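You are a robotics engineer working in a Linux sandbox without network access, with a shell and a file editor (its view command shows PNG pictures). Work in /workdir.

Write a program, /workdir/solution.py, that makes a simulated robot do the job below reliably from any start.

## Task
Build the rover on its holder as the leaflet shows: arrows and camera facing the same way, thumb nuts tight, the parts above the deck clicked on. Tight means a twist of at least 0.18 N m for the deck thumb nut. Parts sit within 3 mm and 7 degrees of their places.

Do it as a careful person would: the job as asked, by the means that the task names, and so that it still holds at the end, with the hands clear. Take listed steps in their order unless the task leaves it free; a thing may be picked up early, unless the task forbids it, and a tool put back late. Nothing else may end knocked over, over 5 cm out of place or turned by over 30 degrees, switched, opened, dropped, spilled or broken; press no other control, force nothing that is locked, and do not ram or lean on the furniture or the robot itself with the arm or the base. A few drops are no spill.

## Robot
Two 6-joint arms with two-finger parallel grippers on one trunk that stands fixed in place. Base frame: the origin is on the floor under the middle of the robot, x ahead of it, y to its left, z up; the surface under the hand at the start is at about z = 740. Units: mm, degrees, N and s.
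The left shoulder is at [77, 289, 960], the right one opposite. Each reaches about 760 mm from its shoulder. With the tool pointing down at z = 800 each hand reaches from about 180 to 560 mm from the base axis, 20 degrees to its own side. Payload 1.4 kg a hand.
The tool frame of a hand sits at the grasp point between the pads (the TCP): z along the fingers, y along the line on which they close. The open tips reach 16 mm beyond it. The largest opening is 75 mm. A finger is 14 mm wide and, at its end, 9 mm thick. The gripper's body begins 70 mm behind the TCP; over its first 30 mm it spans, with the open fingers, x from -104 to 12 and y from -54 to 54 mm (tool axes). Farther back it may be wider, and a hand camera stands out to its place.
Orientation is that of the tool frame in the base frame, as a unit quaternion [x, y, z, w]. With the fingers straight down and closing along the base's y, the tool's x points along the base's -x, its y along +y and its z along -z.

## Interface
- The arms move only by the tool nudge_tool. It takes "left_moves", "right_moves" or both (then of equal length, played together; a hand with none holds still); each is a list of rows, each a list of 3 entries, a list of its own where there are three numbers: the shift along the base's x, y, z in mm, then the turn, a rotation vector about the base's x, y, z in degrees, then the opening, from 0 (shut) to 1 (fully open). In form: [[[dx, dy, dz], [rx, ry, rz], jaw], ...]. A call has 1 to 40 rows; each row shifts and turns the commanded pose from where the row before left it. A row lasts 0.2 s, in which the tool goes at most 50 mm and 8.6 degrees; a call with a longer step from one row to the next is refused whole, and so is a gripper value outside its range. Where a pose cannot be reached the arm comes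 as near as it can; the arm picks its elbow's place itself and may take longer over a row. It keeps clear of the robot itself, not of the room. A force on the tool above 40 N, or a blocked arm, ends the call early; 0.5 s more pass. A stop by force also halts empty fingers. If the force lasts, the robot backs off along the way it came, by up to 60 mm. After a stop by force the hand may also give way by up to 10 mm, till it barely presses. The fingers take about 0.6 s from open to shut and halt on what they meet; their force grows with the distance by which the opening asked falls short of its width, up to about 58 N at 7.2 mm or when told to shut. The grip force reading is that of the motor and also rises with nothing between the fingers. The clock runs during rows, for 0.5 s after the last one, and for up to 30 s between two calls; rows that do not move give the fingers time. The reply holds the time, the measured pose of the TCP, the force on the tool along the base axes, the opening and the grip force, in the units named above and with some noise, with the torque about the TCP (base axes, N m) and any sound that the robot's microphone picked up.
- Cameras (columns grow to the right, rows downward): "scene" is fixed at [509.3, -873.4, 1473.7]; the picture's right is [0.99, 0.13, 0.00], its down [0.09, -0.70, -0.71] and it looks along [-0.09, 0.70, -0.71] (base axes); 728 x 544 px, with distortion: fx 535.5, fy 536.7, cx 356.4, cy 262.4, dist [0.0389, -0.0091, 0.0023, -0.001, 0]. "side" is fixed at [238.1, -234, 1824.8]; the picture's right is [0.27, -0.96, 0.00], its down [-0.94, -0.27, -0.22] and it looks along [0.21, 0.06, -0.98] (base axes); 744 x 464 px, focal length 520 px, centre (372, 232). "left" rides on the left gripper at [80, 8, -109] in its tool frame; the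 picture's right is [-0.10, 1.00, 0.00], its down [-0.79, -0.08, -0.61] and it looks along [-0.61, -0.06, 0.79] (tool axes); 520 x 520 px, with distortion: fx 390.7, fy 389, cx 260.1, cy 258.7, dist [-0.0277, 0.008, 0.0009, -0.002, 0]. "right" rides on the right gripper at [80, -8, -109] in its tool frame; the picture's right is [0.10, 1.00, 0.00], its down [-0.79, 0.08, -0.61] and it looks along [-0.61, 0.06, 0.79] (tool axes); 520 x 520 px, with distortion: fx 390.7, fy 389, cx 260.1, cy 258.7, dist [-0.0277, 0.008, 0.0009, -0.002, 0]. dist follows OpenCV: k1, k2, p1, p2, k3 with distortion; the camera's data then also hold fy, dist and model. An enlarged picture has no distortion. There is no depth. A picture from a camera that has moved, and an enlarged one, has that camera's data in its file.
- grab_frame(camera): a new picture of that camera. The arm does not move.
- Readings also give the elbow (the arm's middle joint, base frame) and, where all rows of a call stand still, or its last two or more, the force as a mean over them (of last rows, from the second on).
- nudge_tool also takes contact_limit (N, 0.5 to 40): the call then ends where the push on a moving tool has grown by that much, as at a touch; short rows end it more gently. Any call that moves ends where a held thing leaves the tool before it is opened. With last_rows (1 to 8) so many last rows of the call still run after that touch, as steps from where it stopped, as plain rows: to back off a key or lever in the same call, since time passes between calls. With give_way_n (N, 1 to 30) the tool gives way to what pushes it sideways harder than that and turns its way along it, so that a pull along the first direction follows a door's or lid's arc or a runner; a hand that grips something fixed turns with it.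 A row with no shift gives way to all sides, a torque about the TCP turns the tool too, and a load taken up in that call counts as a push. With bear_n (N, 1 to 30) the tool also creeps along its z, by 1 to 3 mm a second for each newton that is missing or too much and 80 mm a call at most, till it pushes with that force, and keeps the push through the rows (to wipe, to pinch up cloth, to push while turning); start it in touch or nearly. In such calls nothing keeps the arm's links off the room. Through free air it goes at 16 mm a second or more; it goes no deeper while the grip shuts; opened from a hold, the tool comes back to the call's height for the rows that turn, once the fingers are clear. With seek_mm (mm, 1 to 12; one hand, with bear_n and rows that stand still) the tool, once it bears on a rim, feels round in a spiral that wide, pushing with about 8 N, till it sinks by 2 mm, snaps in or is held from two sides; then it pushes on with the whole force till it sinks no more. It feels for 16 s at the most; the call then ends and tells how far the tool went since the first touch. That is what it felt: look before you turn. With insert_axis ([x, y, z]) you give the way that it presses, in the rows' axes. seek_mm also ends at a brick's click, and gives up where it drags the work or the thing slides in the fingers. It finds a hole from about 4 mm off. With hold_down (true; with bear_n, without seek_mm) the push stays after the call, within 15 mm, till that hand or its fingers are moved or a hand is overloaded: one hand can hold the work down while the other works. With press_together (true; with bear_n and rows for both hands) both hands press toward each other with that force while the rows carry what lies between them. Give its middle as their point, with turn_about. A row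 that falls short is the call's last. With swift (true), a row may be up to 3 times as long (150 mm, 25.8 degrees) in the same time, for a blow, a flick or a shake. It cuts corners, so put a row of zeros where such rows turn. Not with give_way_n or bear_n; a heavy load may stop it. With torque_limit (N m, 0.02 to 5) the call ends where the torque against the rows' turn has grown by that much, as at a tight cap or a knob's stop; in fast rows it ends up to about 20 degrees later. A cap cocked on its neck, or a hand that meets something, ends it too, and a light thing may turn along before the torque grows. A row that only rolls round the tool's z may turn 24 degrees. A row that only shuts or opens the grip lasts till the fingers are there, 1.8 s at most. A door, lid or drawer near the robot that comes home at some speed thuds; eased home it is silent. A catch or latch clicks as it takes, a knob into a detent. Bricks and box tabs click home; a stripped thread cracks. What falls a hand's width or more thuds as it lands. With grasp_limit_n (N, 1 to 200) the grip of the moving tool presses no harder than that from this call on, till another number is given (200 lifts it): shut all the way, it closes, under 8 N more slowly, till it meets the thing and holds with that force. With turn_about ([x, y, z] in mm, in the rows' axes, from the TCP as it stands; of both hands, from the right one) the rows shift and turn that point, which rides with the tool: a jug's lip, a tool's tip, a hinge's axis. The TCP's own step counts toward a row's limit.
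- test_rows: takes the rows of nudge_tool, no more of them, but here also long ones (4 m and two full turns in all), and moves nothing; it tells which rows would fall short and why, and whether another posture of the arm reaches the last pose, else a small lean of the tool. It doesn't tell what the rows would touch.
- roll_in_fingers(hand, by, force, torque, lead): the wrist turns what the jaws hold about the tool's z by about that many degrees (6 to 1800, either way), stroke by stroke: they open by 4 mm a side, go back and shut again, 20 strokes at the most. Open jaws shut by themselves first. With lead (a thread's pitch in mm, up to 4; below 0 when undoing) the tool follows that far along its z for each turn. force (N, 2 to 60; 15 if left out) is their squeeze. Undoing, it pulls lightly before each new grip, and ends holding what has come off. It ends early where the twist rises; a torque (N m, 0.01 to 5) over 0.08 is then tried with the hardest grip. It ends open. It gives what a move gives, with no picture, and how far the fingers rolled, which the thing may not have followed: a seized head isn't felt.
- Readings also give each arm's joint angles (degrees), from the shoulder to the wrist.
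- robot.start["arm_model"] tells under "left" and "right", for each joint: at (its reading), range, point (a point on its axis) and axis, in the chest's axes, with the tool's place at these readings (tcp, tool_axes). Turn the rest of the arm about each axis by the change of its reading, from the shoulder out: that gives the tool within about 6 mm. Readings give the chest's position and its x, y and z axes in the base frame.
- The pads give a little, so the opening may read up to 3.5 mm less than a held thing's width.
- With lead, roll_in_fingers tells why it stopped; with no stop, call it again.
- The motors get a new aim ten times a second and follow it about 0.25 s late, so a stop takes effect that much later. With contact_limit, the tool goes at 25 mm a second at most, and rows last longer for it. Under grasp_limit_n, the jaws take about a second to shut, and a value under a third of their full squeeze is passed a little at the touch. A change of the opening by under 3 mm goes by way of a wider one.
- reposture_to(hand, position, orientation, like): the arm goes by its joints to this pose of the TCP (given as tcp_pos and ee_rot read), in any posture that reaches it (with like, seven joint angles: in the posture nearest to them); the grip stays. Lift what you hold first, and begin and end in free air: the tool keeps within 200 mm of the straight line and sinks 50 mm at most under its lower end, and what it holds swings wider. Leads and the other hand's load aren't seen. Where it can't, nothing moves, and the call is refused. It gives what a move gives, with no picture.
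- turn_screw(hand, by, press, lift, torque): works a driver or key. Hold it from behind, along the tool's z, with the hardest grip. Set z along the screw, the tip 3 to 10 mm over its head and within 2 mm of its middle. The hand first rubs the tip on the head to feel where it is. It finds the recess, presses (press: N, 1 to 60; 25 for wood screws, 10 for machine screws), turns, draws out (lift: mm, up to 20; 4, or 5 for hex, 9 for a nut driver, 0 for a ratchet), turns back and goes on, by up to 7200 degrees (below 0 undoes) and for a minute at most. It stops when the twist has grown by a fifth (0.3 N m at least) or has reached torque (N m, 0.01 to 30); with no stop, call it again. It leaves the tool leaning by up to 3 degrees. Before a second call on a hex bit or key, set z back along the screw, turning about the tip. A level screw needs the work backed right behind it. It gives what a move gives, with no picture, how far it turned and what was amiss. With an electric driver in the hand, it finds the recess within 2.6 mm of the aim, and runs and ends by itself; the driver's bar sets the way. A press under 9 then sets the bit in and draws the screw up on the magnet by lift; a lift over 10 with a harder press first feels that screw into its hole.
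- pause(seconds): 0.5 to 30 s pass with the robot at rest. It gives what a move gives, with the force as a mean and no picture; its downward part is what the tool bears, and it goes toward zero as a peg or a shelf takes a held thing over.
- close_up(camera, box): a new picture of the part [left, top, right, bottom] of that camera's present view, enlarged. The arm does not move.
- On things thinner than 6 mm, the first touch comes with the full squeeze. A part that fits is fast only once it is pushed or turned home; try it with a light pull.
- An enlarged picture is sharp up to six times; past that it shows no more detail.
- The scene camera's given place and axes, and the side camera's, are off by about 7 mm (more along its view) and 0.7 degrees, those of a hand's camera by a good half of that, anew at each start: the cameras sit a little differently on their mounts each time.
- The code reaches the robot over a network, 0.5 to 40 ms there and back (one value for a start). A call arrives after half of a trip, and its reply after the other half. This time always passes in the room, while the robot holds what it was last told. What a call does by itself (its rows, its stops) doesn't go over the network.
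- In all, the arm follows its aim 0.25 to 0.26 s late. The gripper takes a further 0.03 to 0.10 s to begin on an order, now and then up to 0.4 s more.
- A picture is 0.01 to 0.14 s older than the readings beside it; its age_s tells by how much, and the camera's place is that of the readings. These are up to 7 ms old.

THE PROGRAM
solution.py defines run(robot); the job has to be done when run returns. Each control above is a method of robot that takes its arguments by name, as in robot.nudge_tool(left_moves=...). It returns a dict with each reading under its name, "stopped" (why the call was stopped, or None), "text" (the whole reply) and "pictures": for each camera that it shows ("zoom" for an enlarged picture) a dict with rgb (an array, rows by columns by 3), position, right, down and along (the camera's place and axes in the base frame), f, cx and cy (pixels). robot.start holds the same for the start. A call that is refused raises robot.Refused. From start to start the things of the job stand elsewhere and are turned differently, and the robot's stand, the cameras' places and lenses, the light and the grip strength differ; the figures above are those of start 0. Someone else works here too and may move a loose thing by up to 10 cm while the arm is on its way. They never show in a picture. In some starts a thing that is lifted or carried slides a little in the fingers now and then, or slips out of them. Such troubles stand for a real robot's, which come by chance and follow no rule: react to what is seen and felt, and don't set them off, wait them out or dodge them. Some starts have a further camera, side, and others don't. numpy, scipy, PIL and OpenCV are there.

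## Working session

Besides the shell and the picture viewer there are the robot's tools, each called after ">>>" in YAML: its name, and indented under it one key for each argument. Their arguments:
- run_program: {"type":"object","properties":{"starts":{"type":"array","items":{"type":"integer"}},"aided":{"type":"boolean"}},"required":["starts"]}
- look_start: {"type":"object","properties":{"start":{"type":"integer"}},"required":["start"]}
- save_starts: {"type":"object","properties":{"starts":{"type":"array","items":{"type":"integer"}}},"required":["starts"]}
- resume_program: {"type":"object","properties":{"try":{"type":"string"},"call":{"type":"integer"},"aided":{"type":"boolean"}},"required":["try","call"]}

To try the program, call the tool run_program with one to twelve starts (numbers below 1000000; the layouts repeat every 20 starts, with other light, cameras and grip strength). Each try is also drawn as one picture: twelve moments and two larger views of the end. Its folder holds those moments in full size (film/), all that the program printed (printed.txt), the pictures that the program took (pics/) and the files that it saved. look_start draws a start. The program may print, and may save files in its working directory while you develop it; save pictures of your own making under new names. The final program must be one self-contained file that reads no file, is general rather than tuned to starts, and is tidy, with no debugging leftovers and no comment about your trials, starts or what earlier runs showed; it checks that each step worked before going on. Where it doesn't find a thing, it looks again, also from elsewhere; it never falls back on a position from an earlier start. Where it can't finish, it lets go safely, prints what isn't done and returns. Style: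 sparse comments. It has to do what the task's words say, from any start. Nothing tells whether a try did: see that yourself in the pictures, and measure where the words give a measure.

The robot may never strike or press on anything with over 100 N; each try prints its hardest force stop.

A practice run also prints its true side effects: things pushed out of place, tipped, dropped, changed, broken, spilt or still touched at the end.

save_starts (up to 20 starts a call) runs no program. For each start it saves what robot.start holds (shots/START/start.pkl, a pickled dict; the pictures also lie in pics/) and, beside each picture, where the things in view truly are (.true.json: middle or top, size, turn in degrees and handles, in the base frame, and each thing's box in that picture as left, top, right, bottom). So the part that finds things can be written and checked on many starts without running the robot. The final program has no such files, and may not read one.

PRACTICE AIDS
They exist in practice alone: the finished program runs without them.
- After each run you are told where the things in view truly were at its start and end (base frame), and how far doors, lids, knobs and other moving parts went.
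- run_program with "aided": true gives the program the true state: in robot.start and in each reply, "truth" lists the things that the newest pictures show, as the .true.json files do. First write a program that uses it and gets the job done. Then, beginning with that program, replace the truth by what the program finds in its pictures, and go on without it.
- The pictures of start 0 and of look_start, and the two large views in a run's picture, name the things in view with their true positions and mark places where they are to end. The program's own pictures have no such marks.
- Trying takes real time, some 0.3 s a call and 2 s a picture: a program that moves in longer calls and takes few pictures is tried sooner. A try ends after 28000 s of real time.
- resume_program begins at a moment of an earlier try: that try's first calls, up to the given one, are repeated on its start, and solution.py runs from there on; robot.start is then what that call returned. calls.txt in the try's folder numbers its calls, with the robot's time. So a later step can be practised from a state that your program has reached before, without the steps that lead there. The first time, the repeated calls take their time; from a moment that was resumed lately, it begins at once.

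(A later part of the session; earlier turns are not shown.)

```bash
cd /workdir; sed -n 105,128p src/25_parts.py; cat src/35_table.py src/40_arm.py
```

```text
SPACER = Kind('spacer', [lathe([(8, 0), (8, 40)], 'yellow'), Mark(ring(3.55, 40), 'any'), Mark(ring(3.55, 0), 'any', -UP)],
              (-UP, X_AXIS), 0, two_ended=True)
NUT = Kind('thumb nut', [lathe([(13.75, 2), (13.75, 14.4)], 'black', edges='outline'),
                         lathe([(8, 0), (8, 2)], 'black', edges='none', n=12),
                         Mark(ring(4.75, 14.45), 'yellow'), Mark(ring(3.2, 14.45), 'any')], (-UP, UP, X_AXIS), 0)
BUTTON = Kind('stop button', [lathe([(15.05, 0), (15.05, 16.25)], 'yellow'),
                              lathe([(14.5, 19.8), (15.5, 20.8), (15.5, 26.7), (13.2, 28.8), (7.7, 30.4), (1, 31)], 'red',
                                    edges='outline')], (-UP, UP, X_AXIS), 0)
BOARD = Kind('driver board', [block(28, 20, 0, 1.4, 'green'), block(9.7, 10, 1.4, 17.9, 'steel')] +
             [block(4, 7, 1.4, 7.7, 'white', (x, 0)) for x in (-22.1, 22.1)] +
             [block(11.3, 2, 1.4, 2.7, 'black', (0, y)) for y in (-15.5, 15.5)] +
             [Mark(ring(2.07, 1.4, (x, y - 52), 16), 'any') for x, y in PINS],
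             (-UP, UP, (0, 0.86, 0.52), (0, -0.86, 0.52)), 180)
MAST = Kind('mast', [block(17, 17, 0, 30, 'grey', round_=2.9), block(8, 8, 28, 86.2, 'grey', round_=1.3),
                     peg(4.5, 86.2, 95.2, 'grey')], (-UP, X_AXIS, (0.98, 0, 0.19)), 90)
CAMERA = Kind('camera', [block(12.6, 12.6, 0, 16.8, 'black', round_=2), block(17, 8, 16.8, 46, 'black', (0, 2.4), 2),
                         lathe([(7, -13.5), (7, -5.6)], 'black', n=20).moved(pose((0, 0, 31.6)) @ Z_TO_Y)],
              (-UP, UP, X_AXIS, -X_AXIS, (0, 1, 0.07), -Y_AXIS), alike=180)
REST = Kind('wheel rest', [block(115, 20, 0, 20, 'wood')], period=180)
KIT = {BATTERY: 1, DRIVE: 3, SPACER: 3, NUT: 3, BUTTON: 1, BOARD: 1, MAST: 1, CAMERA: 1}
WEIGHTS = {BATTERY: 1.0, DRIVE: 0.9, DECK: 1.2, MAST: 0.4, CAMERA: 0.3}

# Where each part can be pinched: the point, the axis along which the fingers close, the width, and a cost.
PINCHES = {
# ---------------------------------------------------------------- what lies on the table

CELL = 3.0
GRID = np.stack(np.meshgrid(np.arange(120, 900, CELL), np.arange(-880, 620, CELL), indexing='ij'), -1)
SHOULDERS = np.array([[60, 300], [60, -300]])
IN_REACH = norm(GRID[:, :, None] - SHOULDERS).min(-1) < 800


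def disc(radius):
    return cv2.getStructuringElement(cv2.MORPH_ELLIPSE, (2 * int(radius / CELL) + 1,) * 2)


def regions(mask, least):
    """The connected parts of a map that cover at least so many mm2, the largest first."""
    _, labels, stats, _ = cv2.connectedComponentsWithStats(mask.astype(np.uint8))
    return [labels == k for k in np.argsort(-stats[:, 4]) if k and stats[k, 4] * CELL ** 2 >= least]


def on_map(layer, xy):
    index = np.clip(np.round((np.asarray(xy)[..., :2] - GRID[0, 0]) / CELL), 0, np.array(layer.shape) - 1).astype(int)
    return layer[index[..., 0], index[..., 1]]


class Map:
    """The colours that the views show on a level plane, leaving out what the known (shape, pose) pairs cover."""

    def __init__(self, views, known=(), z=TABLE):
        X = np.concatenate([GRID, np.full(GRID.shape[:2] + (1,), z)], -1)
        self.count = np.zeros(GRID.shape[:2], np.float32)
        total = np.zeros((len(COLOURS),) + GRID.shape[:2], np.float32)
        self.bare = np.zeros(GRID.shape[:2], bool)
        for view in views:
            uv = view.project(X)
            use = view.inside(uv, 2) & (norm(X - view.T[:3, 3]) < 2.2 * (view.T[2, 3] - z))
            u, v = uv[use].round().astype(int).T
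            shown = ~(view.cover(view.blockers, 8) | view.cover(known, int(4 * view.f[0] / (view.T[2, 3] - z))))[v, u]
            use[use] = shown
            shares = view.shares()[:, v[shown], u[shown]]
            total[:, use] += shares
            self.count[use] += 1
            self.bare[use] |= shares[0] > 0.6
        self.share = dict(zip(COLOURS, total / np.maximum(self.count, 1)))
        wood = cv2.morphologyEx(self.bare.astype(np.uint8), cv2.MORPH_OPEN, disc(12))
        self.table = np.zeros_like(wood)
        if wood.any():
            cv2.fillConvexPoly(self.table, cv2.convexHull(cv2.findNonZero(wood)), 1)
        self.table = self.table > 0
        self.covered = (self.count > 0) & ~self.bare & (cv2.erode(self.table.astype(np.uint8), disc(6)) > 0)

    def plates(self, colour):
        """The likeliest middles of a plate of this colour, the best first."""
        share = np.where(self.count > 0, 2 * self.share[colour] * self.table - 1, 0).astype(np.float32)
        inner, outer = (cv2.filter2D(share, -1, disc(r).astype(np.float32)) for r in (95, 135))
        score = (inner - 0.8 * (outer - inner).clip(0)) / disc(95).sum() * IN_REACH
        places = []
        while score.max() > 0.05 and len(places) < 3:
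            places.append(GRID[np.unravel_index(np.argmax(score), score.shape)])
            score[norm(GRID - places[-1]) < 120] = 0
        return places

    def fixtures(self):
        """The large things that aren't parts, such as the leaflet."""
        whole = cv2.morphologyEx(self.covered.astype(np.uint8), cv2.MORPH_CLOSE, disc(6))
        core = cv2.morphologyEx(whole, cv2.MORPH_OPEN, disc(42))
        return (cv2.morphologyEx(whole, cv2.MORPH_OPEN, disc(9)) & cv2.dilate(core, disc(30))) > 0

    def spots(self, within):
        """The middles of the small unexplained patches, each with its area and the colours seen there."""
        odd = (self.count > 0) & (self.share['wood'] + self.share['blue'] < 0.55) & within & IN_REACH
        odd = odd.astype(np.uint8)
        odd = cv2.morphologyEx(cv2.morphologyEx(odd, cv2.MORPH_CLOSE, disc(3)), cv2.MORPH_OPEN, disc(3))
        return [(GRID[patch].mean(0), patch.sum() * CELL ** 2, {c: self.share[c][patch].mean() for c in COLOURS})
                for patch in regions(odd, 110)]


def best_views(views, point, radius, taken=()):
    """The views that show the surroundings of a point, the clearest first."""
    X = point + np.vstack([ring(radius, 0, n=8), ring(radius / 2, radius / 2, n=4)])
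    marks = [np.mean(v.inside(v.project(X), 3) & ~v.hidden(X, taken, 3)) for v in views]
    worth = [m ** 4 / norm(v.T[:3, 3] - point) for m, v in zip(marks, views)]
    return [views[k] for k in np.argsort(worth)[::-1] if marks[k] > 0.4]


def clearance(kind, T):
    return apply(T, kind.shape.points)[:, 2].min() - TABLE


def lying(kind, T):
    """What is known of a thing's pose from its lying on the table."""
    loose = kind is DRIVE or T[2, 2] < 0.99 or kind is not CHASSIS and clearance(kind, T) > 12
    return information(T, (8, 8, 6 if loose else 2.5), (10, 10, 12) if loose else (1, 1, 12), about=kind.shape.centre)


def postures(kind, place, fallen, floor):
    """Lists of poses in which a thing may lie at a place, the likeliest list first."""
    def turned(down, lift=0.0):
        period = kind.period if abs(down[2]) == 1 else 360
        yaws = np.arange(0, period or 1, 6 if kind.shape.radius > 80 else 15)
        return [shifted(kind.resting(unit(down), *place[:2], yaw), (floor - TABLE + lift) * UP) for yaw in yaws]

    yield turned(kind.downs[0], CHASSIS_TOP - 5 - TABLE if kind is CHASSIS else 0)
    if kind is DRIVE:
        yield [T for x in (-0.5, 0, 0.5) for y in (-0.65, -0.3, 0.05) for T in turned([x, y, -1.01], 3)]
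    if fallen:
        yield from map(turned, kind.downs[1:])


def search(view, kind, place, span, taken=(), fallen=False, floor=TABLE):
    """The best Fit of a thing of this kind that lies within span mm of a place."""
    best = None
    for poses in postures(kind, place, fallen, floor):
        fits = [settle(view, kind, T, taken) for T in slide(view, kind.shape, poses, span, taken)[:2 + len(poses) // 70]]
        best = max(fits + [best] * bool(best), key=lambda fit: fit.score)
        if kind is DRIVE and (best.score < 0.2 or best.score > 0.72) and not fallen:
            break
    return right_way_round(view, kind, best, taken)


def right_way_round(view, kind, fit, taken):
    """The best of the Fits that a thing which looks much alike from several sides allows."""
    turns = range(kind.alike, 360, kind.alike) if kind.alike else ()
    fit = max([fit] + [settle(view, kind, fit.T @ flat(0, 0, 0, yaw), taken) for yaw in turns], key=lambda f: f.score)
    return settle(view, kind, by_arrow(view, kind, fit.T), taken) if kind in (CHASSIS, DECK) else fit


def by_arrow(view, kind, T):
    """A plate's pose, turned by sixths until its arrow is where the view shows yellow."""
    corners = kind.shape.pieces[1].points
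    poses = T @ pose(R=spin(2, np.arange(0, 360, 60)))
    uv = view.project(apply(poses, (corners + 2 * corners.mean(0)) / 3).reshape(-1, 3))
    yellow = (pick_pixels(view, view.shares(), COLOURS.index('yellow'), uv) * view.inside(uv)).reshape(6, -1).mean(1)
    return poses[np.argmax(yellow)] if yellow.max() > yellow[0] + 0.5 else T


def grounded(kind, T):
    """The pose moved onto the table, unless it seems to lie on something else."""
    drop = clearance(kind, T)
    return T if drop > (0 if kind is DRIVE else 9) else shifted(T, -drop * UP)


def settle(view, kind, T, taken=()):
    first = np.clip(0.12 * kind.shape.radius * view.scale(T[:3, 3]), 5, 16)
    return refine(view, kind.shape, T, lying(kind, T), blockers=taken, reaches=np.geomspace(first, 2.5, 6))


def gain(fit):
    return fit.area * (2 * fit.match - 1) * fit.found


def convincing(fit):
    return fit.found > 0.55 and fit.match > 0.66 and fit.seen > 0.45


# ---------------------------------------------------------------- the arms

LOWER = np.array([-148, -88, 24, -88, 2, -118.0])
UPPER = np.array([173, 118, 175, 88, 178, 118.0])
STIFFNESS = np.array([80, 80, 80, 10, 10, 10]) * DEG
FASTEST = np.array([40, 35, 40, 45, 45, 60.0])
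LAG = np.array([0.06, 0.06, 0.06, 0.16, 0.16, 0.16])
ROW = 0.2
SPAN = 75.0
FOCAL = 390.0
NO_LOAD = (0.0, np.zeros(3))
TIP = np.array([44.0, 0.0, 166.25])


def chain(side, q):
    """A point on each joint's axis, the axes, and the tool's pose, for joint angles q."""
    q = np.moveaxis(np.asarray(q, float), -1, 0)
    turn = spin(2, side * q[0])
    base = np.broadcast_to([60.0, -300.0 * side, 960.0], turn.shape[:-1])
    shoulder = base + 20 * turn[..., 0]
    elbow = shoulder + 264 * (turn @ spin(1, q[1]))[..., 2]
    wrist = elbow + turn @ spin(1, q[1] + q[2]) @ np.array([-60.0, 0.0, 245.0])
    pitch = turn @ spin(1, q[1] + q[2] + q[3])
    hand = wrist + 74 * pitch[..., 2]
    R = pitch @ spin(0, side * (q[4] - 90)) @ spin(2, side * q[5])
    axes = [side * turn[..., 2]] + [turn[..., 1]] * 3 + [side * pitch[..., 0], side * R[..., 2]]
    return np.stack([base, shoulder, elbow, wrist, hand, hand], -2), np.stack(axes, -2), pose(hand + R @ TIP, R)


def solve(side, T):
    """Joint angles for the tool's pose; the elbow is left straight where it is out of reach."""
    R = T[..., :3, :3]
    x, y, z = np.moveaxis(T[..., :3, 3] - R @ TIP - [60.0, -300.0 * side, 960.0], -1, 0)
    turn = np.arctan2(y, x) / DEG
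    M = spin(2, -turn) @ R
    pitch = wrap(np.arctan2(M[..., 0, 2], M[..., 2, 2]) / DEG - 140) + 140
    M = spin(1, -pitch) @ M
    swing = np.arctan2(-M[..., 1, 2], M[..., 2, 2]) / DEG
    roll = np.arctan2(-M[..., 0, 1], M[..., 0, 0]) / DEG
    r, z = np.hypot(x, y) - 20 - 74 * np.sin(pitch * DEG), z - 74 * np.cos(pitch * DEG)
    upper, fore = 264.0, np.hypot(60, 245)
    bend = np.arccos(np.clip((r * r + z * z - upper ** 2 - fore ** 2) / (2 * upper * fore), -1, 1))
    lift = (np.arctan2(r, z) - np.arctan2(fore * np.sin(bend), upper + fore * np.cos(bend))) / DEG
    elbow = (bend + np.arctan2(60, 245)) / DEG
    return np.stack([side * turn, lift, elbow, pitch - lift - elbow, 90 + side * swing, side * roll], -1)


def leeway(q):
    """Degrees left to the nearest joint's end."""
    return np.minimum(q - LOWER - [0, 0, 1, 0, 0, 0], UPPER - q).min(-1)


def joint_torques(side, q, force, point):
    """Torques in N m that make up a force at a point of the hand."""
    points, axes, _ = chain(side, q)
    return np.sum(axes * np.cross(np.asarray(point)[..., None, :] - points, force), -1) / 1000


def own_weight(side, q):
    points, axes, T = chain(side, q)
    middles = [(points[..., 1, :] + points[..., 2, :]) / 2, (points[..., 2, :] + points[..., 3, :]) / 2,
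               points[..., 3, :], points[..., 4, :], points[..., 4, :] + 70 * T[..., :3, 2]]
    return sum(np.sum(axes * np.cross(middle[..., None, :] - points, -UP), -1) * (np.arange(6) <= k + 1) * mass / 102
               for k, (middle, mass) in enumerate(zip(middles, (1.4, 1.0, 0.45, 0.35, 0.9))))


def friction(side, q):
    """Degrees by which each joint trails its aim; that grows with the joint's load."""
    return [0.33, 0.45, 0.35, 0.5, 0.63, 0.57] + np.abs(own_weight(side, q)) * [0, 0.085, 0.09, 0.3, 0.3, 0]


def camera_pose(picture):
    U, _, V = np.linalg.svd(np.c_[picture['right'], picture['down'], picture['along']])
    return pose(picture['position'], U @ V)


class Errors:
    """How an arm differs from its readings: its stand, its joints' zeros, their flex and slack, its fingers' place."""
    SPREAD = np.r_[20, 20, 10, 1, 1, 3, 0.01, [1.5] * 2, [3] * 3, 0.001, [0.1] * 2, [0.7] * 2, 0.1, [0.06] * 6, [2] * 3, [0.3] * 3]
    USUAL = np.r_[[0] * 12, 0, 0.1, 0.1, 0.7, 0.3, 0, [-0.1] * 6, [0] * 6]

    def __init__(self, values=USUAL):
        self.values = values
        self.zero, self.flex, self.slack = values[6:24].reshape(3, 6)
        self.stand, self.tip = twist_pose(values[:6]), twist_pose(values[24:])


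class Arm:
    """One arm, driven by its joints, with each aim set ahead by what friction and damping hold back."""

    def __init__(self, robot, name):
        self.robot, self.name, self.side = robot, name, 1 if name == 'right' else -1
        self.home = pose([60, -300 * self.side, 960])
        self.errors, self.jaw, self.load, self.sounds = Errors(), SPAN, NO_LOAD, ''
        self.read(robot.start)
        self.aim, self.rows = self.q.copy(), 0
        self.mount = inv(chain(self.side, self.q)[2]) @ camera_pose(robot.start['pictures'][name])
        self.camera, self.wood = self.mount, None

    def read(self, reply):
        p = reply[self.name + '_tcp_pos']
        turned = solve(self.side, pose(p, Rotation.from_quat(reply[self.name + '_ee_rot']).as_matrix()))
        joints = np.delete(reply[self.name + '_joint angles'], 2)
        self.q = solve(self.side, pose(p, chain(self.side, (turned + joints) / 2)[2][:3, :3]))
        self.overstretched = joints[2] < 18
        self.gap, self.stopped, self.text = reply[self.name + '_finger_gap'], reply.get('stopped'), reply.get('text', '')
        self.torque = np.array(reply[self.name + '_wrist_torque'])
        self.sounds += ' '.join(line for line in self.text.splitlines() if line.startswith('heard'))

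    def sag(self, q):
        """What must be added to the aims to bear the arm and its load: a weight at a point in the tool's frame."""
        weight, point = self.load
        T = chain(self.side, q)[2]
        torque = joint_torques(self.side, q, weight * UP, T[..., :3, 3] + T[..., :3, :3] @ point)
        return torque / STIFFNESS - 0.02 * own_weight(self.side, q)

    def strain(self):
        return np.clip((self.aim - self.q - self.sag(self.q)) / friction(self.side, self.q), -1, 1)

    def offsets(self, q, strain, errors):
        return errors.zero + errors.flex * own_weight(self.side, q) + errors.slack * strain

    def tool_at(self, q, strain=0.0, errors=None):
        errors = errors or self.errors
        T = chain(self.side, q + self.offsets(q, strain, errors))[2]
        return self.home @ errors.stand @ inv(self.home) @ T @ errors.tip

    def rough_joints(self, T):
        return solve(self.side, self.home @ inv(self.errors.stand) @ inv(self.home) @ T @ inv(self.errors.tip)) - self.errors.zero

    def joints_for(self, T, strain=0.0):
        q = self.rough_joints(T)
        true = q + self.errors.zero
        return true - self.offsets(true - self.offsets(q, strain, self.errors), strain, self.errors)

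    def nearest_joints(self, tools):
        """Joint angles for tool poses; where a joint would pass its end, the tool leans in or out instead."""
        across = unit(np.cross(tools[:, :3, 3] - self.home[:3, 3], UP))
        leans = np.r_[0, np.outer(np.arange(3, 50, 3), [1, -1]).ravel()]
        turns = Rotation.from_rotvec((leans[:, None, None] * DEG * across).reshape(-1, 3)).as_matrix()
        q = self.joints_for(pose(tools[:, :3, 3], turns.reshape(len(leans), -1, 3, 3) @ tools[:, :3, :3]))
        spare = np.minimum(q - LOWER - [0, 0, 7, 0, 0, 0], UPPER - q)[..., 1:4].min(-1)
        best = np.argmax(np.minimum(spare, 2.5) - 0.01 * np.abs(leans)[:, None], 0)
        return np.clip(q[best, np.arange(len(tools))], LOWER + [2, 2, 3, 2, 2, 2], UPPER - 2)

    @property
    def tool(self):
        return self.tool_at(self.q, self.strain())

    def synchronise(self, q=None):
        """Give the arm an aim outright, so that it is known again; tells whether the arm took it."""
        if q is None:
            self.aim = self.q.copy()
            q = self.q + self.sag(self.q) + self.overstretched * np.array([0, -18, 28, -12, 0, 0])
        q = np.clip(q, LOWER + 0.3, UPPER - 0.3)
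        T = chain(self.side, q)[2]
        try:
            self.read(self.robot.reposture_to(hand=self.name, position=T[:3, 3].tolist(), like=np.insert(q, 2, 0).tolist(),
                                              orientation=Rotation.from_matrix(T[:3, :3]).as_quat().tolist()))
        except self.robot.Refused:
            say('refused reposture')
            return False
        self.aim, self.rows = q, 0
        return True

    def refresh(self, rows=100):
        """The sum of many rows drifts, and a stop of either arm resets both: give the aim outright now and then."""
        if self.rows >= rows:
            self.synchronise(self.aim)

    def send(self, aims, **options):
        """Play joint aims, one for each row, split where a row would be too long; tells whether all were played."""
        path = [self.aim]
        for aim in np.clip(aims, LOWER + 0.3, UPPER - 0.3):
            step = pose_twist(inv(chain(self.side, path[-1])[2]) @ chain(self.side, aim)[2])
            path += list(np.linspace(path[-1], aim, 2 + int(max(norm(step[:3]) / 47, norm(step[3:]) / 8.2)))[1:])
        T = chain(self.side, path)[2]
        shifts = np.diff(T[:, :3, 3], axis=0)
        turns = Rotation.from_matrix(T[1:, :3, :3] @ T[:-1, :3, :3].transpose(0, 2, 1)).as_rotvec() / DEG
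        rows = [[s, t, self.jaw / SPAN] for s, t in zip(shifts.tolist(), turns.tolist())]
        for first in range(0, len(rows), 40):
            self.read(self.robot.nudge_tool(**{self.name + '_moves': rows[first:first + 40]}, **options))
            self.aim = path[min(first + 40, len(rows))]
            self.rows += len(rows[first:first + 40])
            if self.stopped or self.overstretched or 'short by' in self.text:
                stopped = self.stopped or 'out of reach'
                self.synchronise()
                self.stopped = stopped
                return False
        return True

    def follow(self, path, hold=2, extra=0.0, **options):
        """Run through joint angles, one for each row; extra are torques to be added."""
        path = np.vstack([self.q, path])
        steps = np.diff(path, axis=0)
        ways = np.sign(steps) * (np.abs(path - self.q).max(0) > 0.1)
        for k in range(1, len(ways)):
            ways[k] = np.where(np.abs(steps[k]) < 0.01, ways[k - 1], ways[k])
        lead = friction(self.side, path[1:])
        if np.abs(path - self.q).max() < 3:
            lead = np.clip((self.aim - self.q - self.sag(self.q)) * ways, lead, 1.4 * lead)
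        aims = path[1:] + self.sag(path[1:]) + lead * ways + extra / STIFFNESS
        aims[:-1] += (steps[1:] + steps[:-1]) / 2 * LAG / ROW
        return self.send(np.vstack([aims] + [aims[-1]] * hold), **options)

    def paced(self, route, speed):
        """One set of joint angles for each row along a route, easing in and out; speed is in mm a second."""
        route = np.vstack([np.linspace(a, b, 9)[:-1] for a, b in zip([self.q, *route], route)] + [route[-1]])
        T = chain(self.side, route)[2]
        steps = pose_twist(inv(T[:-1]) @ T[1:])
        seconds = np.r_[0, np.cumsum(np.max([norm(steps[:, :3]) / speed, norm(steps[:, 3:]) / min(38, speed / 2.5),
                                             np.max(np.abs(np.diff(route, axis=0)) / FASTEST, 1)], 0))]
        rise, fall = 1 + speed // 90, min(speed / 16, 4)
        k = np.arange(int(seconds[-1] / ROW + (rise + fall) / 2) + 1) + 0.5
        rate = np.minimum(np.minimum((k + 0.3) / rise, k[::-1] / fall), 1)
        at = np.cumsum(rate) / rate.sum() * seconds[-1]
        return np.stack([np.interp(at, seconds, joint) for joint in route.T], 1)

    def go(self, route, speed=180.0, hold=2, **options):
        return self.follow(self.paced(np.atleast_2d(route), speed), hold, **options)

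    def glide(self, targets, speed=70.0, hold=2, point=None):
        """Move the tool along straight lines through the poses; for a point's sake, the wrist does the finest turn."""
        tools = [self.tool]
        for T in targets:
            start, twist = tools[-1], pose_twist(inv(tools[-1]) @ T)
            tools += list(start @ twist_pose(np.linspace(0, 1, 2 + int(norm(twist[:3]) / 12))[1:, None] * twist))
        q = self.joints_for(np.array(tools), self.strain())
        steps = np.diff(q, axis=0)
        strain = np.where(np.abs(steps) > 0.1, np.sign(steps), self.strain())
        q = self.joints_for(np.array(tools[1:]), strain)
        if point is not None and np.abs(q[:, 0] - self.q[0]).max() < 0.3:
            points, axes, _ = chain(self.side, q[-1])
            J = np.vstack([np.cross(axes, point - points).T * DEG, axes.T]) * np.c_[[3, 3, 3, 1, 1, 3]]
            q += np.outer(self.q[0] - q[:, 0], np.r_[1, np.linalg.lstsq(J[:, 1:], -J[:, 0], rcond=None)[0]])
        return self.go(np.clip(q, LOWER, UPPER), speed, hold)

    def pushing(self, force, point, q):
        """The aims that make a force at a point of the hand, with the joints at q."""
        ways = np.sign(self.joints_for(shifted(self.tool, 3 * unit(force))) - self.joints_for(self.tool))
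        return q + self.sag(q) + friction(self.side, q) * ways + joint_torques(self.side, q, force, point) / STIFFNESS

    def push(self, force, point, q=None, rows=4, hold=2):
        aim = self.pushing(force, point, self.q if q is None else q)
        return self.send(np.vstack([np.linspace(self.aim, aim, rows + 1)[1:]] + [aim] * hold))

    def rub(self, tools, point, force):
        """Slide through the poses, one for each row, pressing a point of the hand down."""
        q = self.joints_for(tools, self.strain())
        along = unit(np.gradient(tools[:, :3, 3], axis=0))
        return self.follow(q, 1, joint_torques(self.side, q, force * (0.4 * along - UP)[:, None], point))

    def seek(self, force, width):
        """Let the arm feel round for a hole, pressing down."""
        rows = [[[0, 0, 0], [0, 0, 0], self.jaw / SPAN]] * 2
        self.read(self.robot.nudge_tool(**{self.name + '_moves': rows}, bear_n=force, seek_mm=width, insert_axis=[0, 0, -1]))
        self.synchronise()

    def relax(self):
        return self.send(np.linspace(self.aim, self.q + self.sag(self.q), 3)[1:])

    def set_jaw(self, width, rows=1):
        self.jaw = float(np.clip(width, 0, SPAN))
        return self.send([self.aim] * rows)

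    def snap(self, point=None, radius=None):
        """A picture, enlarged round a point if one is given, taken once the arm is still."""
        box = [0, 0, 520, 520]
        if point is not None:
            x, y, z = apply(inv(self.tool @ self.camera), point)
            half = np.clip(FOCAL * radius / max(z, 1), 44, 260)
            middle = np.clip(np.array([x, y]) * FOCAL / max(z, 1) + 260, half, 520 - half)
            box = np.r_[middle - half, middle + half].round().astype(int).tolist()
        for _ in range(3):
            picture = self.robot.close_up(camera=self.name, box=box)['pictures']['zoom']
            before, self.q = self.q, solve(self.side, camera_pose(picture) @ inv(self.mount))
            if norm(np.diff(chain(self.side, [before, self.q])[2][:, :3, 3], axis=0)) < 1.3:
                break
            say('moving', self.q - before)
            self.read(self.robot.pause(seconds=0.5))
        return picture

    def vantages(self, point, distance, slants=(10, 25, 40), rolls=(-40, 0, 40), rise=10):
        """Joint angles from which the camera sees a point just beyond the fingertips."""
        way, slant, roll = (g.ravel() for g in np.meshgrid(np.arange(0, 360, 20.0), slants, rolls))
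        sight = spin(2, way) @ spin(1, -slant) @ np.array([[0, 1, 0], [1, 0, 0], [0, 0, -1.0]]) @ spin(2, roll)
        q = self.joints_for(pose(point - distance * sight[..., 2], sight @ spin(0, -rise)) @ inv(self.camera))
        return q[leeway(q) > 3]

    def calibrate(self, sightings):
        """Fit the errors to sightings: (q, strain, a thing's pose from the camera, its true pose)."""
        q, strain, seen, true = (np.array(column) for column in zip(*sightings))

        def misfit(values):
            off = pose_twist(inv(true) @ self.tool_at(q, strain, Errors(values)) @ self.camera @ seen)
            return np.r_[(off / [0.5, 0.5, 0.6, 0.25, 0.25, 0.15]).ravel(), (values - Errors.USUAL) / Errors.SPREAD]

        result = least_squares(misfit, self.errors.values, x_scale=Errors.SPREAD, loss='soft_l1', f_scale=2.0, max_nfev=12)
        self.errors = Errors(result.x)
        return result.fun[:6 * len(q)].reshape(-1, 6)
```

```bash
cd /workdir; cat src/45_world.py src/55_steps.py src/60_survey.py src/65_seek.py
```

```text
# ---------------------------------------------------------------- the world

CHEST = np.array([[x, y, z] for x, z in ((174, 795), (174, 815), (172, 832), (165, 846), (130, 848), (90, 848), (50, 848))
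                  for y in range(-450, 451, 12)], float)


class Thing:
    def __init__(self, kind, T, trust=1.0):
        self.kind, self.shape, self.T, self.trust = kind, kind.shape, T, trust
        self.loose = kind in PINCHES
        self.failures, self.misses = [], 0

    def fail(self, tool):
        """Note a pose of the tool at which taking it failed."""
        self.failures.append(tool)
        self.misses += 1

    @property
    def middle(self):
        return apply(self.T, self.shape.centre)


class World:
    """The things found so far, the points on the furniture, and a map of the table."""

    def __init__(self):
        self.things, self.furniture, self.doubts = [], CHEST, []
        self.fixtures = np.zeros(GRID.shape[:2], bool)
        self.open_table = np.zeros(GRID.shape[:2])

    def add(self, kind, fit):
        self.things.append(Thing(kind, fit.T, fit.score))
        return self.things[-1]

    def changed(self, without, extra):
        """A copy with some things taken away and others added."""
        world = copy.copy(self)
        world.things = [t for t in self.things if t not in without] + extra
        return world

    def near(self, point, reach, without=()):
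        return [t for t in self.things if t not in without and norm(t.middle - point) < reach + t.shape.radius]

    def bodies(self, point=np.zeros(3), reach=np.inf, without=()):
        return [(t.shape, t.T) for t in self.near(point, reach, without)]

    def points(self, point, reach, spacing, without=()):
        X = np.vstack([self.furniture] + [apply(T, shape.cloud(spacing)) for shape, T in self.bodies(point, reach, without)])
        return X[norm(X - point) < reach]

    def chart(self, views):
        """Take the table's extent and the large things on it from the views; those rise toward their far side."""
        table = Map(views, self.bodies())
        self.fixtures = table.fixtures()
        points = [CHEST] + [ring(76, TABLE + z, t.T[:2, 3], 90) for t in self.things if t.kind is CHASSIS for z in (3, 10)]
        for patch in regions(self.fixtures, 2000):
            xy = GRID[::4, ::4][patch[::4, ::4]]
            tops = np.minimum(70 + 1.73 * (norm(xy) - norm(xy).min()), 260)
            rim = ~(cv2.erode(patch.astype(np.uint8), disc(14)) > 0)[::4, ::4][patch[::4, ::4]]
            points += [np.c_[xy, TABLE + tops], np.c_[xy, TABLE + tops / 2][rim], np.c_[xy, TABLE + 8 + 0 * tops][rim]]
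        self.furniture = np.vstack(points)
        self.open_table = CELL * distance_transform_edt(table.table & ~self.fixtures)

    def find_plate(self, views, kind):
        height = CHASSIS_TOP if kind is CHASSIS else TABLE + PLATE
        for place in Map(views, self.bodies(), height).plates(kind.colour):
            for view in best_views(views, np.r_[place, height], 90)[:2]:
                fit = search(view, kind, place, 25, self.bodies())
                if fit.found > 0.4 and fit.match > 0.75:
                    return self.add(kind, fit)
        return None

    def find_rest(self, views):
        table = Map(views, (), TABLE + 12)
        strips = cv2.morphologyEx(np.uint8(table.share['beech'] > 0.3), cv2.MORPH_CLOSE, disc(9))
        for strip in regions(strips * (self.open_table > 20), 2000)[:1]:
            place = GRID[strip].mean(0)
            fits = [search(view, REST, place, 35, self.bodies()) for view in best_views(views, np.r_[place, TABLE], 70)[:3]]
            if fits:
                self.add(REST, max(fits, key=lambda fit: fit.found * fit.seen))

    def loose(self, kind):
        return [t for t in self.things if t.kind is kind and t.loose]

    def refit(self, view, thing, span):
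        """Correct a thing's pose if the view shows it within span mm of where it was; gives the Fit."""
        others = self.bodies(thing.middle, 110, [thing])
        fit = settle(view, thing.kind, slide(view, thing.shape, [grounded(thing.kind, thing.T)], span, others)[0], others)
        if thing.kind in (CAMERA, DECK) and thing.loose:
            fit = right_way_round(view, thing.kind, fit, others)
        say('refit', thing.kind.name, pose_twist(inv(thing.T) @ fit.T), fit.found, fit.match, fit.seen, view=view, item=(thing.shape, fit.T))
        if convincing(fit):
            thing.T, thing.trust = fit.T, fit.score
        return fit

    def review(self, view, things, fallen=()):
        """Correct the things that the view shows, add new ones, and forget those whose place is bare or taken by another."""
        unsure = {}
        for thing in things:
            if view.inside(view.project(thing.middle), 10) and not convincing(self.refit(view, thing, 10)) and thing.loose:
                fit = Fit(view, thing.shape, thing.T, self.bodies(thing.middle, 110, [thing]))
                if fit.seen > 0.6 and thing.kind is not DECK or fit.seen > 0.3 and fit.wooden > 0.8:
                    unsure[thing] = fit
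        self.things = [t for t in self.things if t not in unsure]
        self.notice([view], fallen)
        for thing, fit in unsure.items():
            if fit.wooden < 0.7 and not any(norm(t.middle - thing.middle) < 22 for t in self.things):
                self.things.append(thing)
            else:
                say('gone', thing.kind.name, thing.middle)

    def notice(self, views, fallen=()):
        """Add the parts that the views show in unexplained places; what stays unexplained becomes a doubt."""
        doubts = []
        for _ in range(2):
            earlier, doubts = doubts, []
            table = Map(views, self.bodies(), TABLE + 12)
            for spot in table.spots(self.open_table > 12):
                if any(norm(spot[0] - other[0]) < 3 for other in earlier) or not self.identify(views, *spot, fallen):
                    doubts.append(spot)
        self.doubts = [spot for spot in self.doubts if not on_map(table.count, spot[0])] + doubts

    def notice_aloft(self, view, kind, plate):
        """Add a part of this kind that has fallen on a plate of the rover."""
        top = plate.T[2, 3]
        others = [(t.shape, t.T) for t in self.things if t.middle[2] > top and t is not plate]
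        share = Map([view], others, top + 10).share[kind.colour]
        for patch in regions((share > 0.5) & (norm(GRID - plate.T[:2, 3]) < 125), 70)[:4]:
            fits = [search(view, kind, GRID[patch].mean(0), 12 + kind.shape.radius / 2, others, True, top + lift) for lift in (2, 22)]
            fit = max(fits, key=lambda f: f.score)
            say('aloft', kind.name, fit.T[:3, 3], fit.T[2, :3], fit.found, fit.match, fit.seen, view=view, item=(kind.shape, fit.T))
            if convincing(fit) and not self.occupied(apply(fit.T, kind.shape.centre), [plate]):
                return self.add(kind, fit)
        return None

    def occupied(self, point, without=()):
        return any(shape.gap(apply(inv(T), [point]))[0] < 3 for shape, T in self.bodies(point, 5, without))

    def identify(self, views, place, area, colours, fallen):
        point = np.r_[place, TABLE + 12]
        near = self.bodies(point, 110)
        if self.occupied(point):
            return False
        kinds = [kind for kind in KIT if colours[kind.colour] + colours['red'] * (kind is BUTTON) > 0.12
                 and area > 0.15 * kind.shape.radius ** 2]
        for view in best_views(views, point, 30, near)[:1] if kinds else ():
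            fits = {kind: search(view, kind, place, 12 + np.sqrt(area) / 2, near, kind in fallen) for kind in kinds}
            kind = max(fits, key=lambda k: gain(fits[k]))
            if convincing(fits[kind]):
                say('noticed', kind.name, fits[kind].T[:3, 3], fits[kind].T[2, :3], fits[kind].found, fits[kind].match, view=view, item=(kind.shape, fits[kind].T))
                return self.add(kind, fits[kind])
        return False


# ---------------------------------------------------------------- the leaflet's steps

class Step:
    """Where the parts of a kind sit on their base, how deep they go in, and below what height they are surely in."""

    def __init__(self, kind, base, seats, depth, entered, **limits):
        self.kind, self.base, self.seats, self.depth, self.entered = kind, base, seats, depth, entered
        self.drop = min(depth - entered, 3)
        self.hover, self.limits = depth + 22, {'steepest': 50, 'ease': 32, 'care': 1.4, **limits}

    def site(self, world, thing, T, **options):
        return Site(world, thing, T, [(self.depth + 12) * UP], **self.limits, **options)


STEPS = [
    Step(BATTERY, CHASSIS, [flat(0, -3.9, 0)], 8, 4.2),
    Step(DRIVE, CHASSIS, [flat(0, 0, 0, 120 * k) @ flat(0, 72.2, 0) for k in range(3)], 7.6, 4),
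    Step(SPACER, CHASSIS, [pose(at) for at in STUDS], STUD_TOP, STUD_TOP - 5.5),
    Step(DECK, CHASSIS, [flat(0, 0, DECK_TOP)], 13.3, 8.5, ease=20),
    Step(NUT, DECK, [pose(at) for at in STUDS], 9.3, 7.8, ease=22, least_bend=SUPPLE, turning=True),
    Step(BUTTON, DECK, [flat(50, -22, 0)], 10, 8, ease=22, least_bend=SUPPLE, turning=True),
    Step(BOARD, DECK, [flat(0, 52, 4)], 7, 3.2),
    Step(MAST, DECK, [flat(0, -2, 0)], 23, 18),
    Step(CAMERA, MAST, [flat(0, 0, 86.2)], 9, 5),
]


def choose(world, arms, step, things, seats, rover):
    """The next Move toward filling one of the seats, and the seat's number if it ends there."""
    starts = {thing: Site(world, thing, thing.T, way_out(world, thing)) for thing in things}
    ends = {(thing, k): step.site(world, thing, T) for thing in things for k, T in seats.items()}
    best, limit = (None, None), np.inf
    for (thing, k), end in ends.items():
        move = best_move(arms, starts[thing], end, limit)
        if move:
            best, limit = (move, k), move.cost
    for thing in sorted(things, key=lambda t: min(starts[t].effort(arm).min() for arm in arms)):
        if limit < 2.2:
            break
        k = min(seats, key=lambda k: min(ends[thing, k].effort(arm).min() for arm in arms))
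        move = staged_move(world, arms, thing, starts[thing], ends[thing, k], rover)
        if move and move.cost + 0.6 < limit:
            return move, None
    return best


def half_done(world, arms, step, things, seats):
    """A Move for a part that already lies on one of the seats, and that seat's number."""
    for thing, (k, seat) in itertools.product(things, seats.items()):
        offs = pose_twist(inv(seat) @ thing.T @ step.kind.twins)
        if np.any((norm(offs[:, :2]) < 6) & (np.abs(offs[:, 2] - step.depth / 2) < step.depth / 2 + 6) & (norm(offs[:, 3:]) < 15)):
            return best_move(arms, step.site(world, thing, thing.T), step.site(world, thing, seat)), k
    return None, None


# ---------------------------------------------------------------- looking over the table

PARK = np.array([-30, 5, 100, 75, 90, -30.0])


class Unfinished(Exception):
    pass


def stance(arm, turn, reach, height, slant):
    place = pose([60, -300 * arm.side, 0]) @ flat(0, 0, 0, arm.side * turn)
    return solve(arm.side, place @ pose((reach, 0, height), spin(1, 180 - slant)))


def spread(choices, count, first):
    """Some joint angles that differ widely, in an order that makes short moves."""
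    weights = np.array([1, 1, 1, 1.5, 1.5, 0.7])
    chosen = [choices[np.argmin(norm((choices - first) * weights))]]
    while len(chosen) < count:
        chosen.append(choices[np.argmax(np.min([norm((choices - q) * weights) for q in chosen], 0))])
    ordered = [chosen.pop(0)]
    while chosen:
        ordered.append(chosen.pop(int(np.argmin([norm((q - ordered[-1]) * weights) for q in chosen]))))
    return ordered


class Shot:
    """A picture kept with the arm's readings, so that it can be placed again once the arm is better known."""

    def __init__(self, arm, point=None, radius=None):
        self.arm, self.picture = arm, arm.snap(point, radius)
        self.q, self.strain, self.gap = arm.q.copy(), arm.strain(), round(arm.gap)

    def view(self):
        tool = self.arm.tool_at(self.q, self.strain)
        return View(self.picture, tool @ self.arm.camera, self.arm.wood, [(hand_shape(self.gap), tool)])


class Surveyor:
    """Finds the things, and how the arms differ from their readings."""

    def __init__(self, robot):
        self.arms, self.world = [Arm(robot, 'left'), Arm(robot, 'right')], World()
        self.active = self.chassis = self.held = self.hold = None
        self.fitted = {}

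    def use(self, arm):
        if self.active not in (None, arm):
            self.travel(self.active, PARK)
            arm.refresh(0)
        self.active = arm

    def travel(self, arm, q):
        self.use(arm)
        arm.refresh()
        q = np.clip(q, LOWER + [1, 1, 3, 1, 1, 1], UPPER - 1)
        return arm.go(route(self.world, arm, q, self.held, self.hold), 150 if self.held else 200, hold=3)

    def sweep(self, arm, shift=0.0):
        """Pictures along a near arc and then a far one, which stays over the table that the near one showed."""
        shots, first = [], -38 if arm.side > 0 else -12
        for turn in np.linspace(first, 45, 3) + shift:
            self.travel(arm, stance(arm, turn, 270, 1015, 0))
            shots.append(Shot(arm))
        if arm.wood is None:
            arm.wood = wood_hue([shot.picture for shot in shots])
            self.find_fingers(shots[0])
        table = ConvexHull(np.vstack([GRID[Map([shot.view() for shot in shots]).table], CHEST[:, :2], [[300, 300], [300, -300]]]))
        for turn in np.linspace(50, first, 4 if arm.side > 0 else 3) + shift:
            for reach in (380, 320, 260):
                q = stance(arm, turn, reach, 1060, 20)
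                if (apply(arm.tool_at(q), BODY.points)[:, :2] @ table.equations[:, :2].T + table.equations[:, 2]).max() < 15:
                    break
            self.travel(arm, q)
            shots.append(Shot(arm))
        return shots

    @staticmethod
    def find_fingers(shot):
        arm, hand = shot.arm, hand_shape(shot.gap)
        view, nominal = View(shot.picture, np.eye(4), arm.wood), inv(arm.mount)
        T = slide(view, Shape(hand.solids[:4]), [nominal], 10, level=False)[0]
        fit = refine(view, hand, T, information(T, 4, 0.25, about=arm.mount[:3, 3]), nominal)
        if fit.found > 0.6:
            arm.camera = inv(fit.T)

    def roomy(self, arm, choices, least=14):
        """Those of the joint angles at which hand and arm are well clear of everything."""
        points = self.world.points(np.array([400, 0, 800]), 1000, 12)
        tools = arm.tool_at(choices)
        room = np.minimum(hand_room(tools, SPAN, points, points), link_room(arm, choices, points))
        return choices[room > least]

    def calibrate(self, arm):
        """Look at the chassis from several sides; its first sighting fixes the frame for both arms."""
        centre = self.chassis.T[:3, 3]
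        choices = np.vstack([arm.vantages(centre, distance, rise=5) for distance in (260, 320)])
        choices = self.roomy(arm, choices[arm.tool_at(choices)[:, 2, 3] > TABLE + 160])
        sightings, shots = [], []
        for count in (6, 5):
            for q in spread(choices, count, arm.q) if len(choices) and len(sightings) < 5 else ():
                self.travel(arm, q)
                shot = Shot(arm, centre, 150 if sightings else 170)
                shots.append(shot)
                view, T = shot.view(), self.chassis.T
                poses = [T @ flat(0, 0, 0, yaw) for yaw in (-6, -3, 0, 3, 6)]
                T = slide(view, CHASSIS.shape, poses, 45, level=False)[0]
                fit = refine(view, CHASSIS.shape, T, information(T, 10, 3), reaches=(14, 10, 8, 6, 4, 3, 2.5))
                if fit.found > 0.38 and fit.seen > 0.4:
                    sightings.append((shot.q, shot.strain, inv(view.T) @ fit.T, self.chassis.T))
                    arm.calibrate(sightings)
                    self.chassis.T = self.chassis.T @ inv(fit.T) @ by_arrow(view, CHASSIS, fit.T)
        if len(sightings) < 3:
            raise Unfinished(f'the {arm.name} camera could not make out the chassis')
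        return shots

    def survey(self):
        for arm in self.arms:
            arm.synchronise()
            arm.go(PARK)
        shots = []
        for shift in (0, -14, 10):
            shots += [shot for arm in self.arms for shot in self.sweep(arm, shift)]
            self.chassis = self.world.find_plate([shot.view() for shot in shots], CHASSIS)
            if self.chassis:
                break
        else:
            raise Unfinished('the chassis was not found')
        self.chassis.T = flat(*self.chassis.T[:2, 3], CHASSIS_TOP, yaw_of(self.chassis.T))
        self.world.find_plate([shot.view() for shot in shots], DECK)
        self.world.chart([shot.view() for shot in shots])
        for arm in self.arms[::-1]:
            shots += self.calibrate(arm)
        self.take_stock([shot.view() for shot in shots])

    def take_stock(self, views):
        world = self.world
        world.things, world.doubts = [t for t in world.things if not t.loose and t.kind is not REST], []
        if not any(t.kind is DECK for t in world.things):
            world.find_plate(views, DECK)
        world.chart(views)
        world.find_rest(views)
        world.notice(views)


# ---------------------------------------------------------------- finding things again

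class Lost(Exception):
    """A part is not where it was thought to be; it is the Thing as last known."""


class Seeker(Surveyor):
    def look(self, arm, point=None, radius=None):
        return Shot(arm, point, radius).view()

    def peer(self, point, distance, count):
        """Views of a point from some different sides."""
        for arm in sorted(self.arms, key=lambda a: norm(a.home[:3, 3] - point) - 150 * (a is self.active)):
            choices = arm.vantages(point, distance, slants=(10, 25, 40, 52), rise=13)
            choices = choices[arm.tool_at(choices)[:, 2, 3] > TABLE + 0.4 * distance]
            if len(choices) and len(choices := self.roomy(arm, choices)):
                for q in spread(choices, count, arm.q):
                    self.travel(arm, q)
                    yield self.look(arm)
                return

    def lose(self, thing):
        self.world.things.remove(thing)
        return Lost(thing)

    def locate(self, arm, thing):
        """Look at a thing and at its neighbours."""
        world, view = self.world, self.look(arm)
        if not convincing(world.refit(view, thing, 16)):
            floor = TABLE + max(clearance(thing.kind, grounded(thing.kind, thing.T)), 0)
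            fit = search(view, thing.kind, thing.middle, 30, world.bodies(thing.middle, 130, [thing]), True, floor)
            say('search', fit.found, fit.match, fit.seen, view=view, item=(thing.shape, fit.T))
            if not convincing(fit):
                raise self.lose(thing)
            thing.T = fit.T
        world.review(view, [t for t in world.near(thing.middle, 70, [thing]) if t.loose or t.kind is REST])

    def hunting_views(self, kind, last):
        """Views of ever less likely places for a missing part."""
        if last is not None:
            yield from self.peer(np.r_[last[:2], TABLE], 340, 3)
        for shift in (-10, 8):
            doubts = [spot for spot in self.world.doubts if spot[2][kind.colour] > 0.12]
            for place, _, _ in sorted(doubts, key=lambda spot: -spot[2][kind.colour])[:5]:
                yield from self.peer(np.r_[place, TABLE], 240, 1)
            for arm in self.arms:
                yield from (shot.view() for shot in self.sweep(arm, shift))
            for way in range(shift, 360 + shift, 60):
                yield from self.peer(apply(self.chassis.T, spin(2, way) @ [110, 0, -28]), 280, 1)

    def hunt(self, kind, count, last=None, dropped=True):
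        """Look round until so many loose parts of the kind are known; tells whether they are."""
        world, views = self.world, []
        for view in self.hunting_views(kind, last):
            views.append(view)
            say('hunt', kind.name, view=view)
            world.review(view, [t for t in world.near(view.T[:3, 3], 400) if t.loose], [kind])
            if kind is DECK:
                world.find_plate(views[-3:], DECK)
            elif dropped and len(world.loose(kind)) < count:
                world.notice_aloft(view, kind, self.fitted.get((DECK, 0), self.chassis))
            if len(world.loose(kind)) >= count:
                return True
        return False
```

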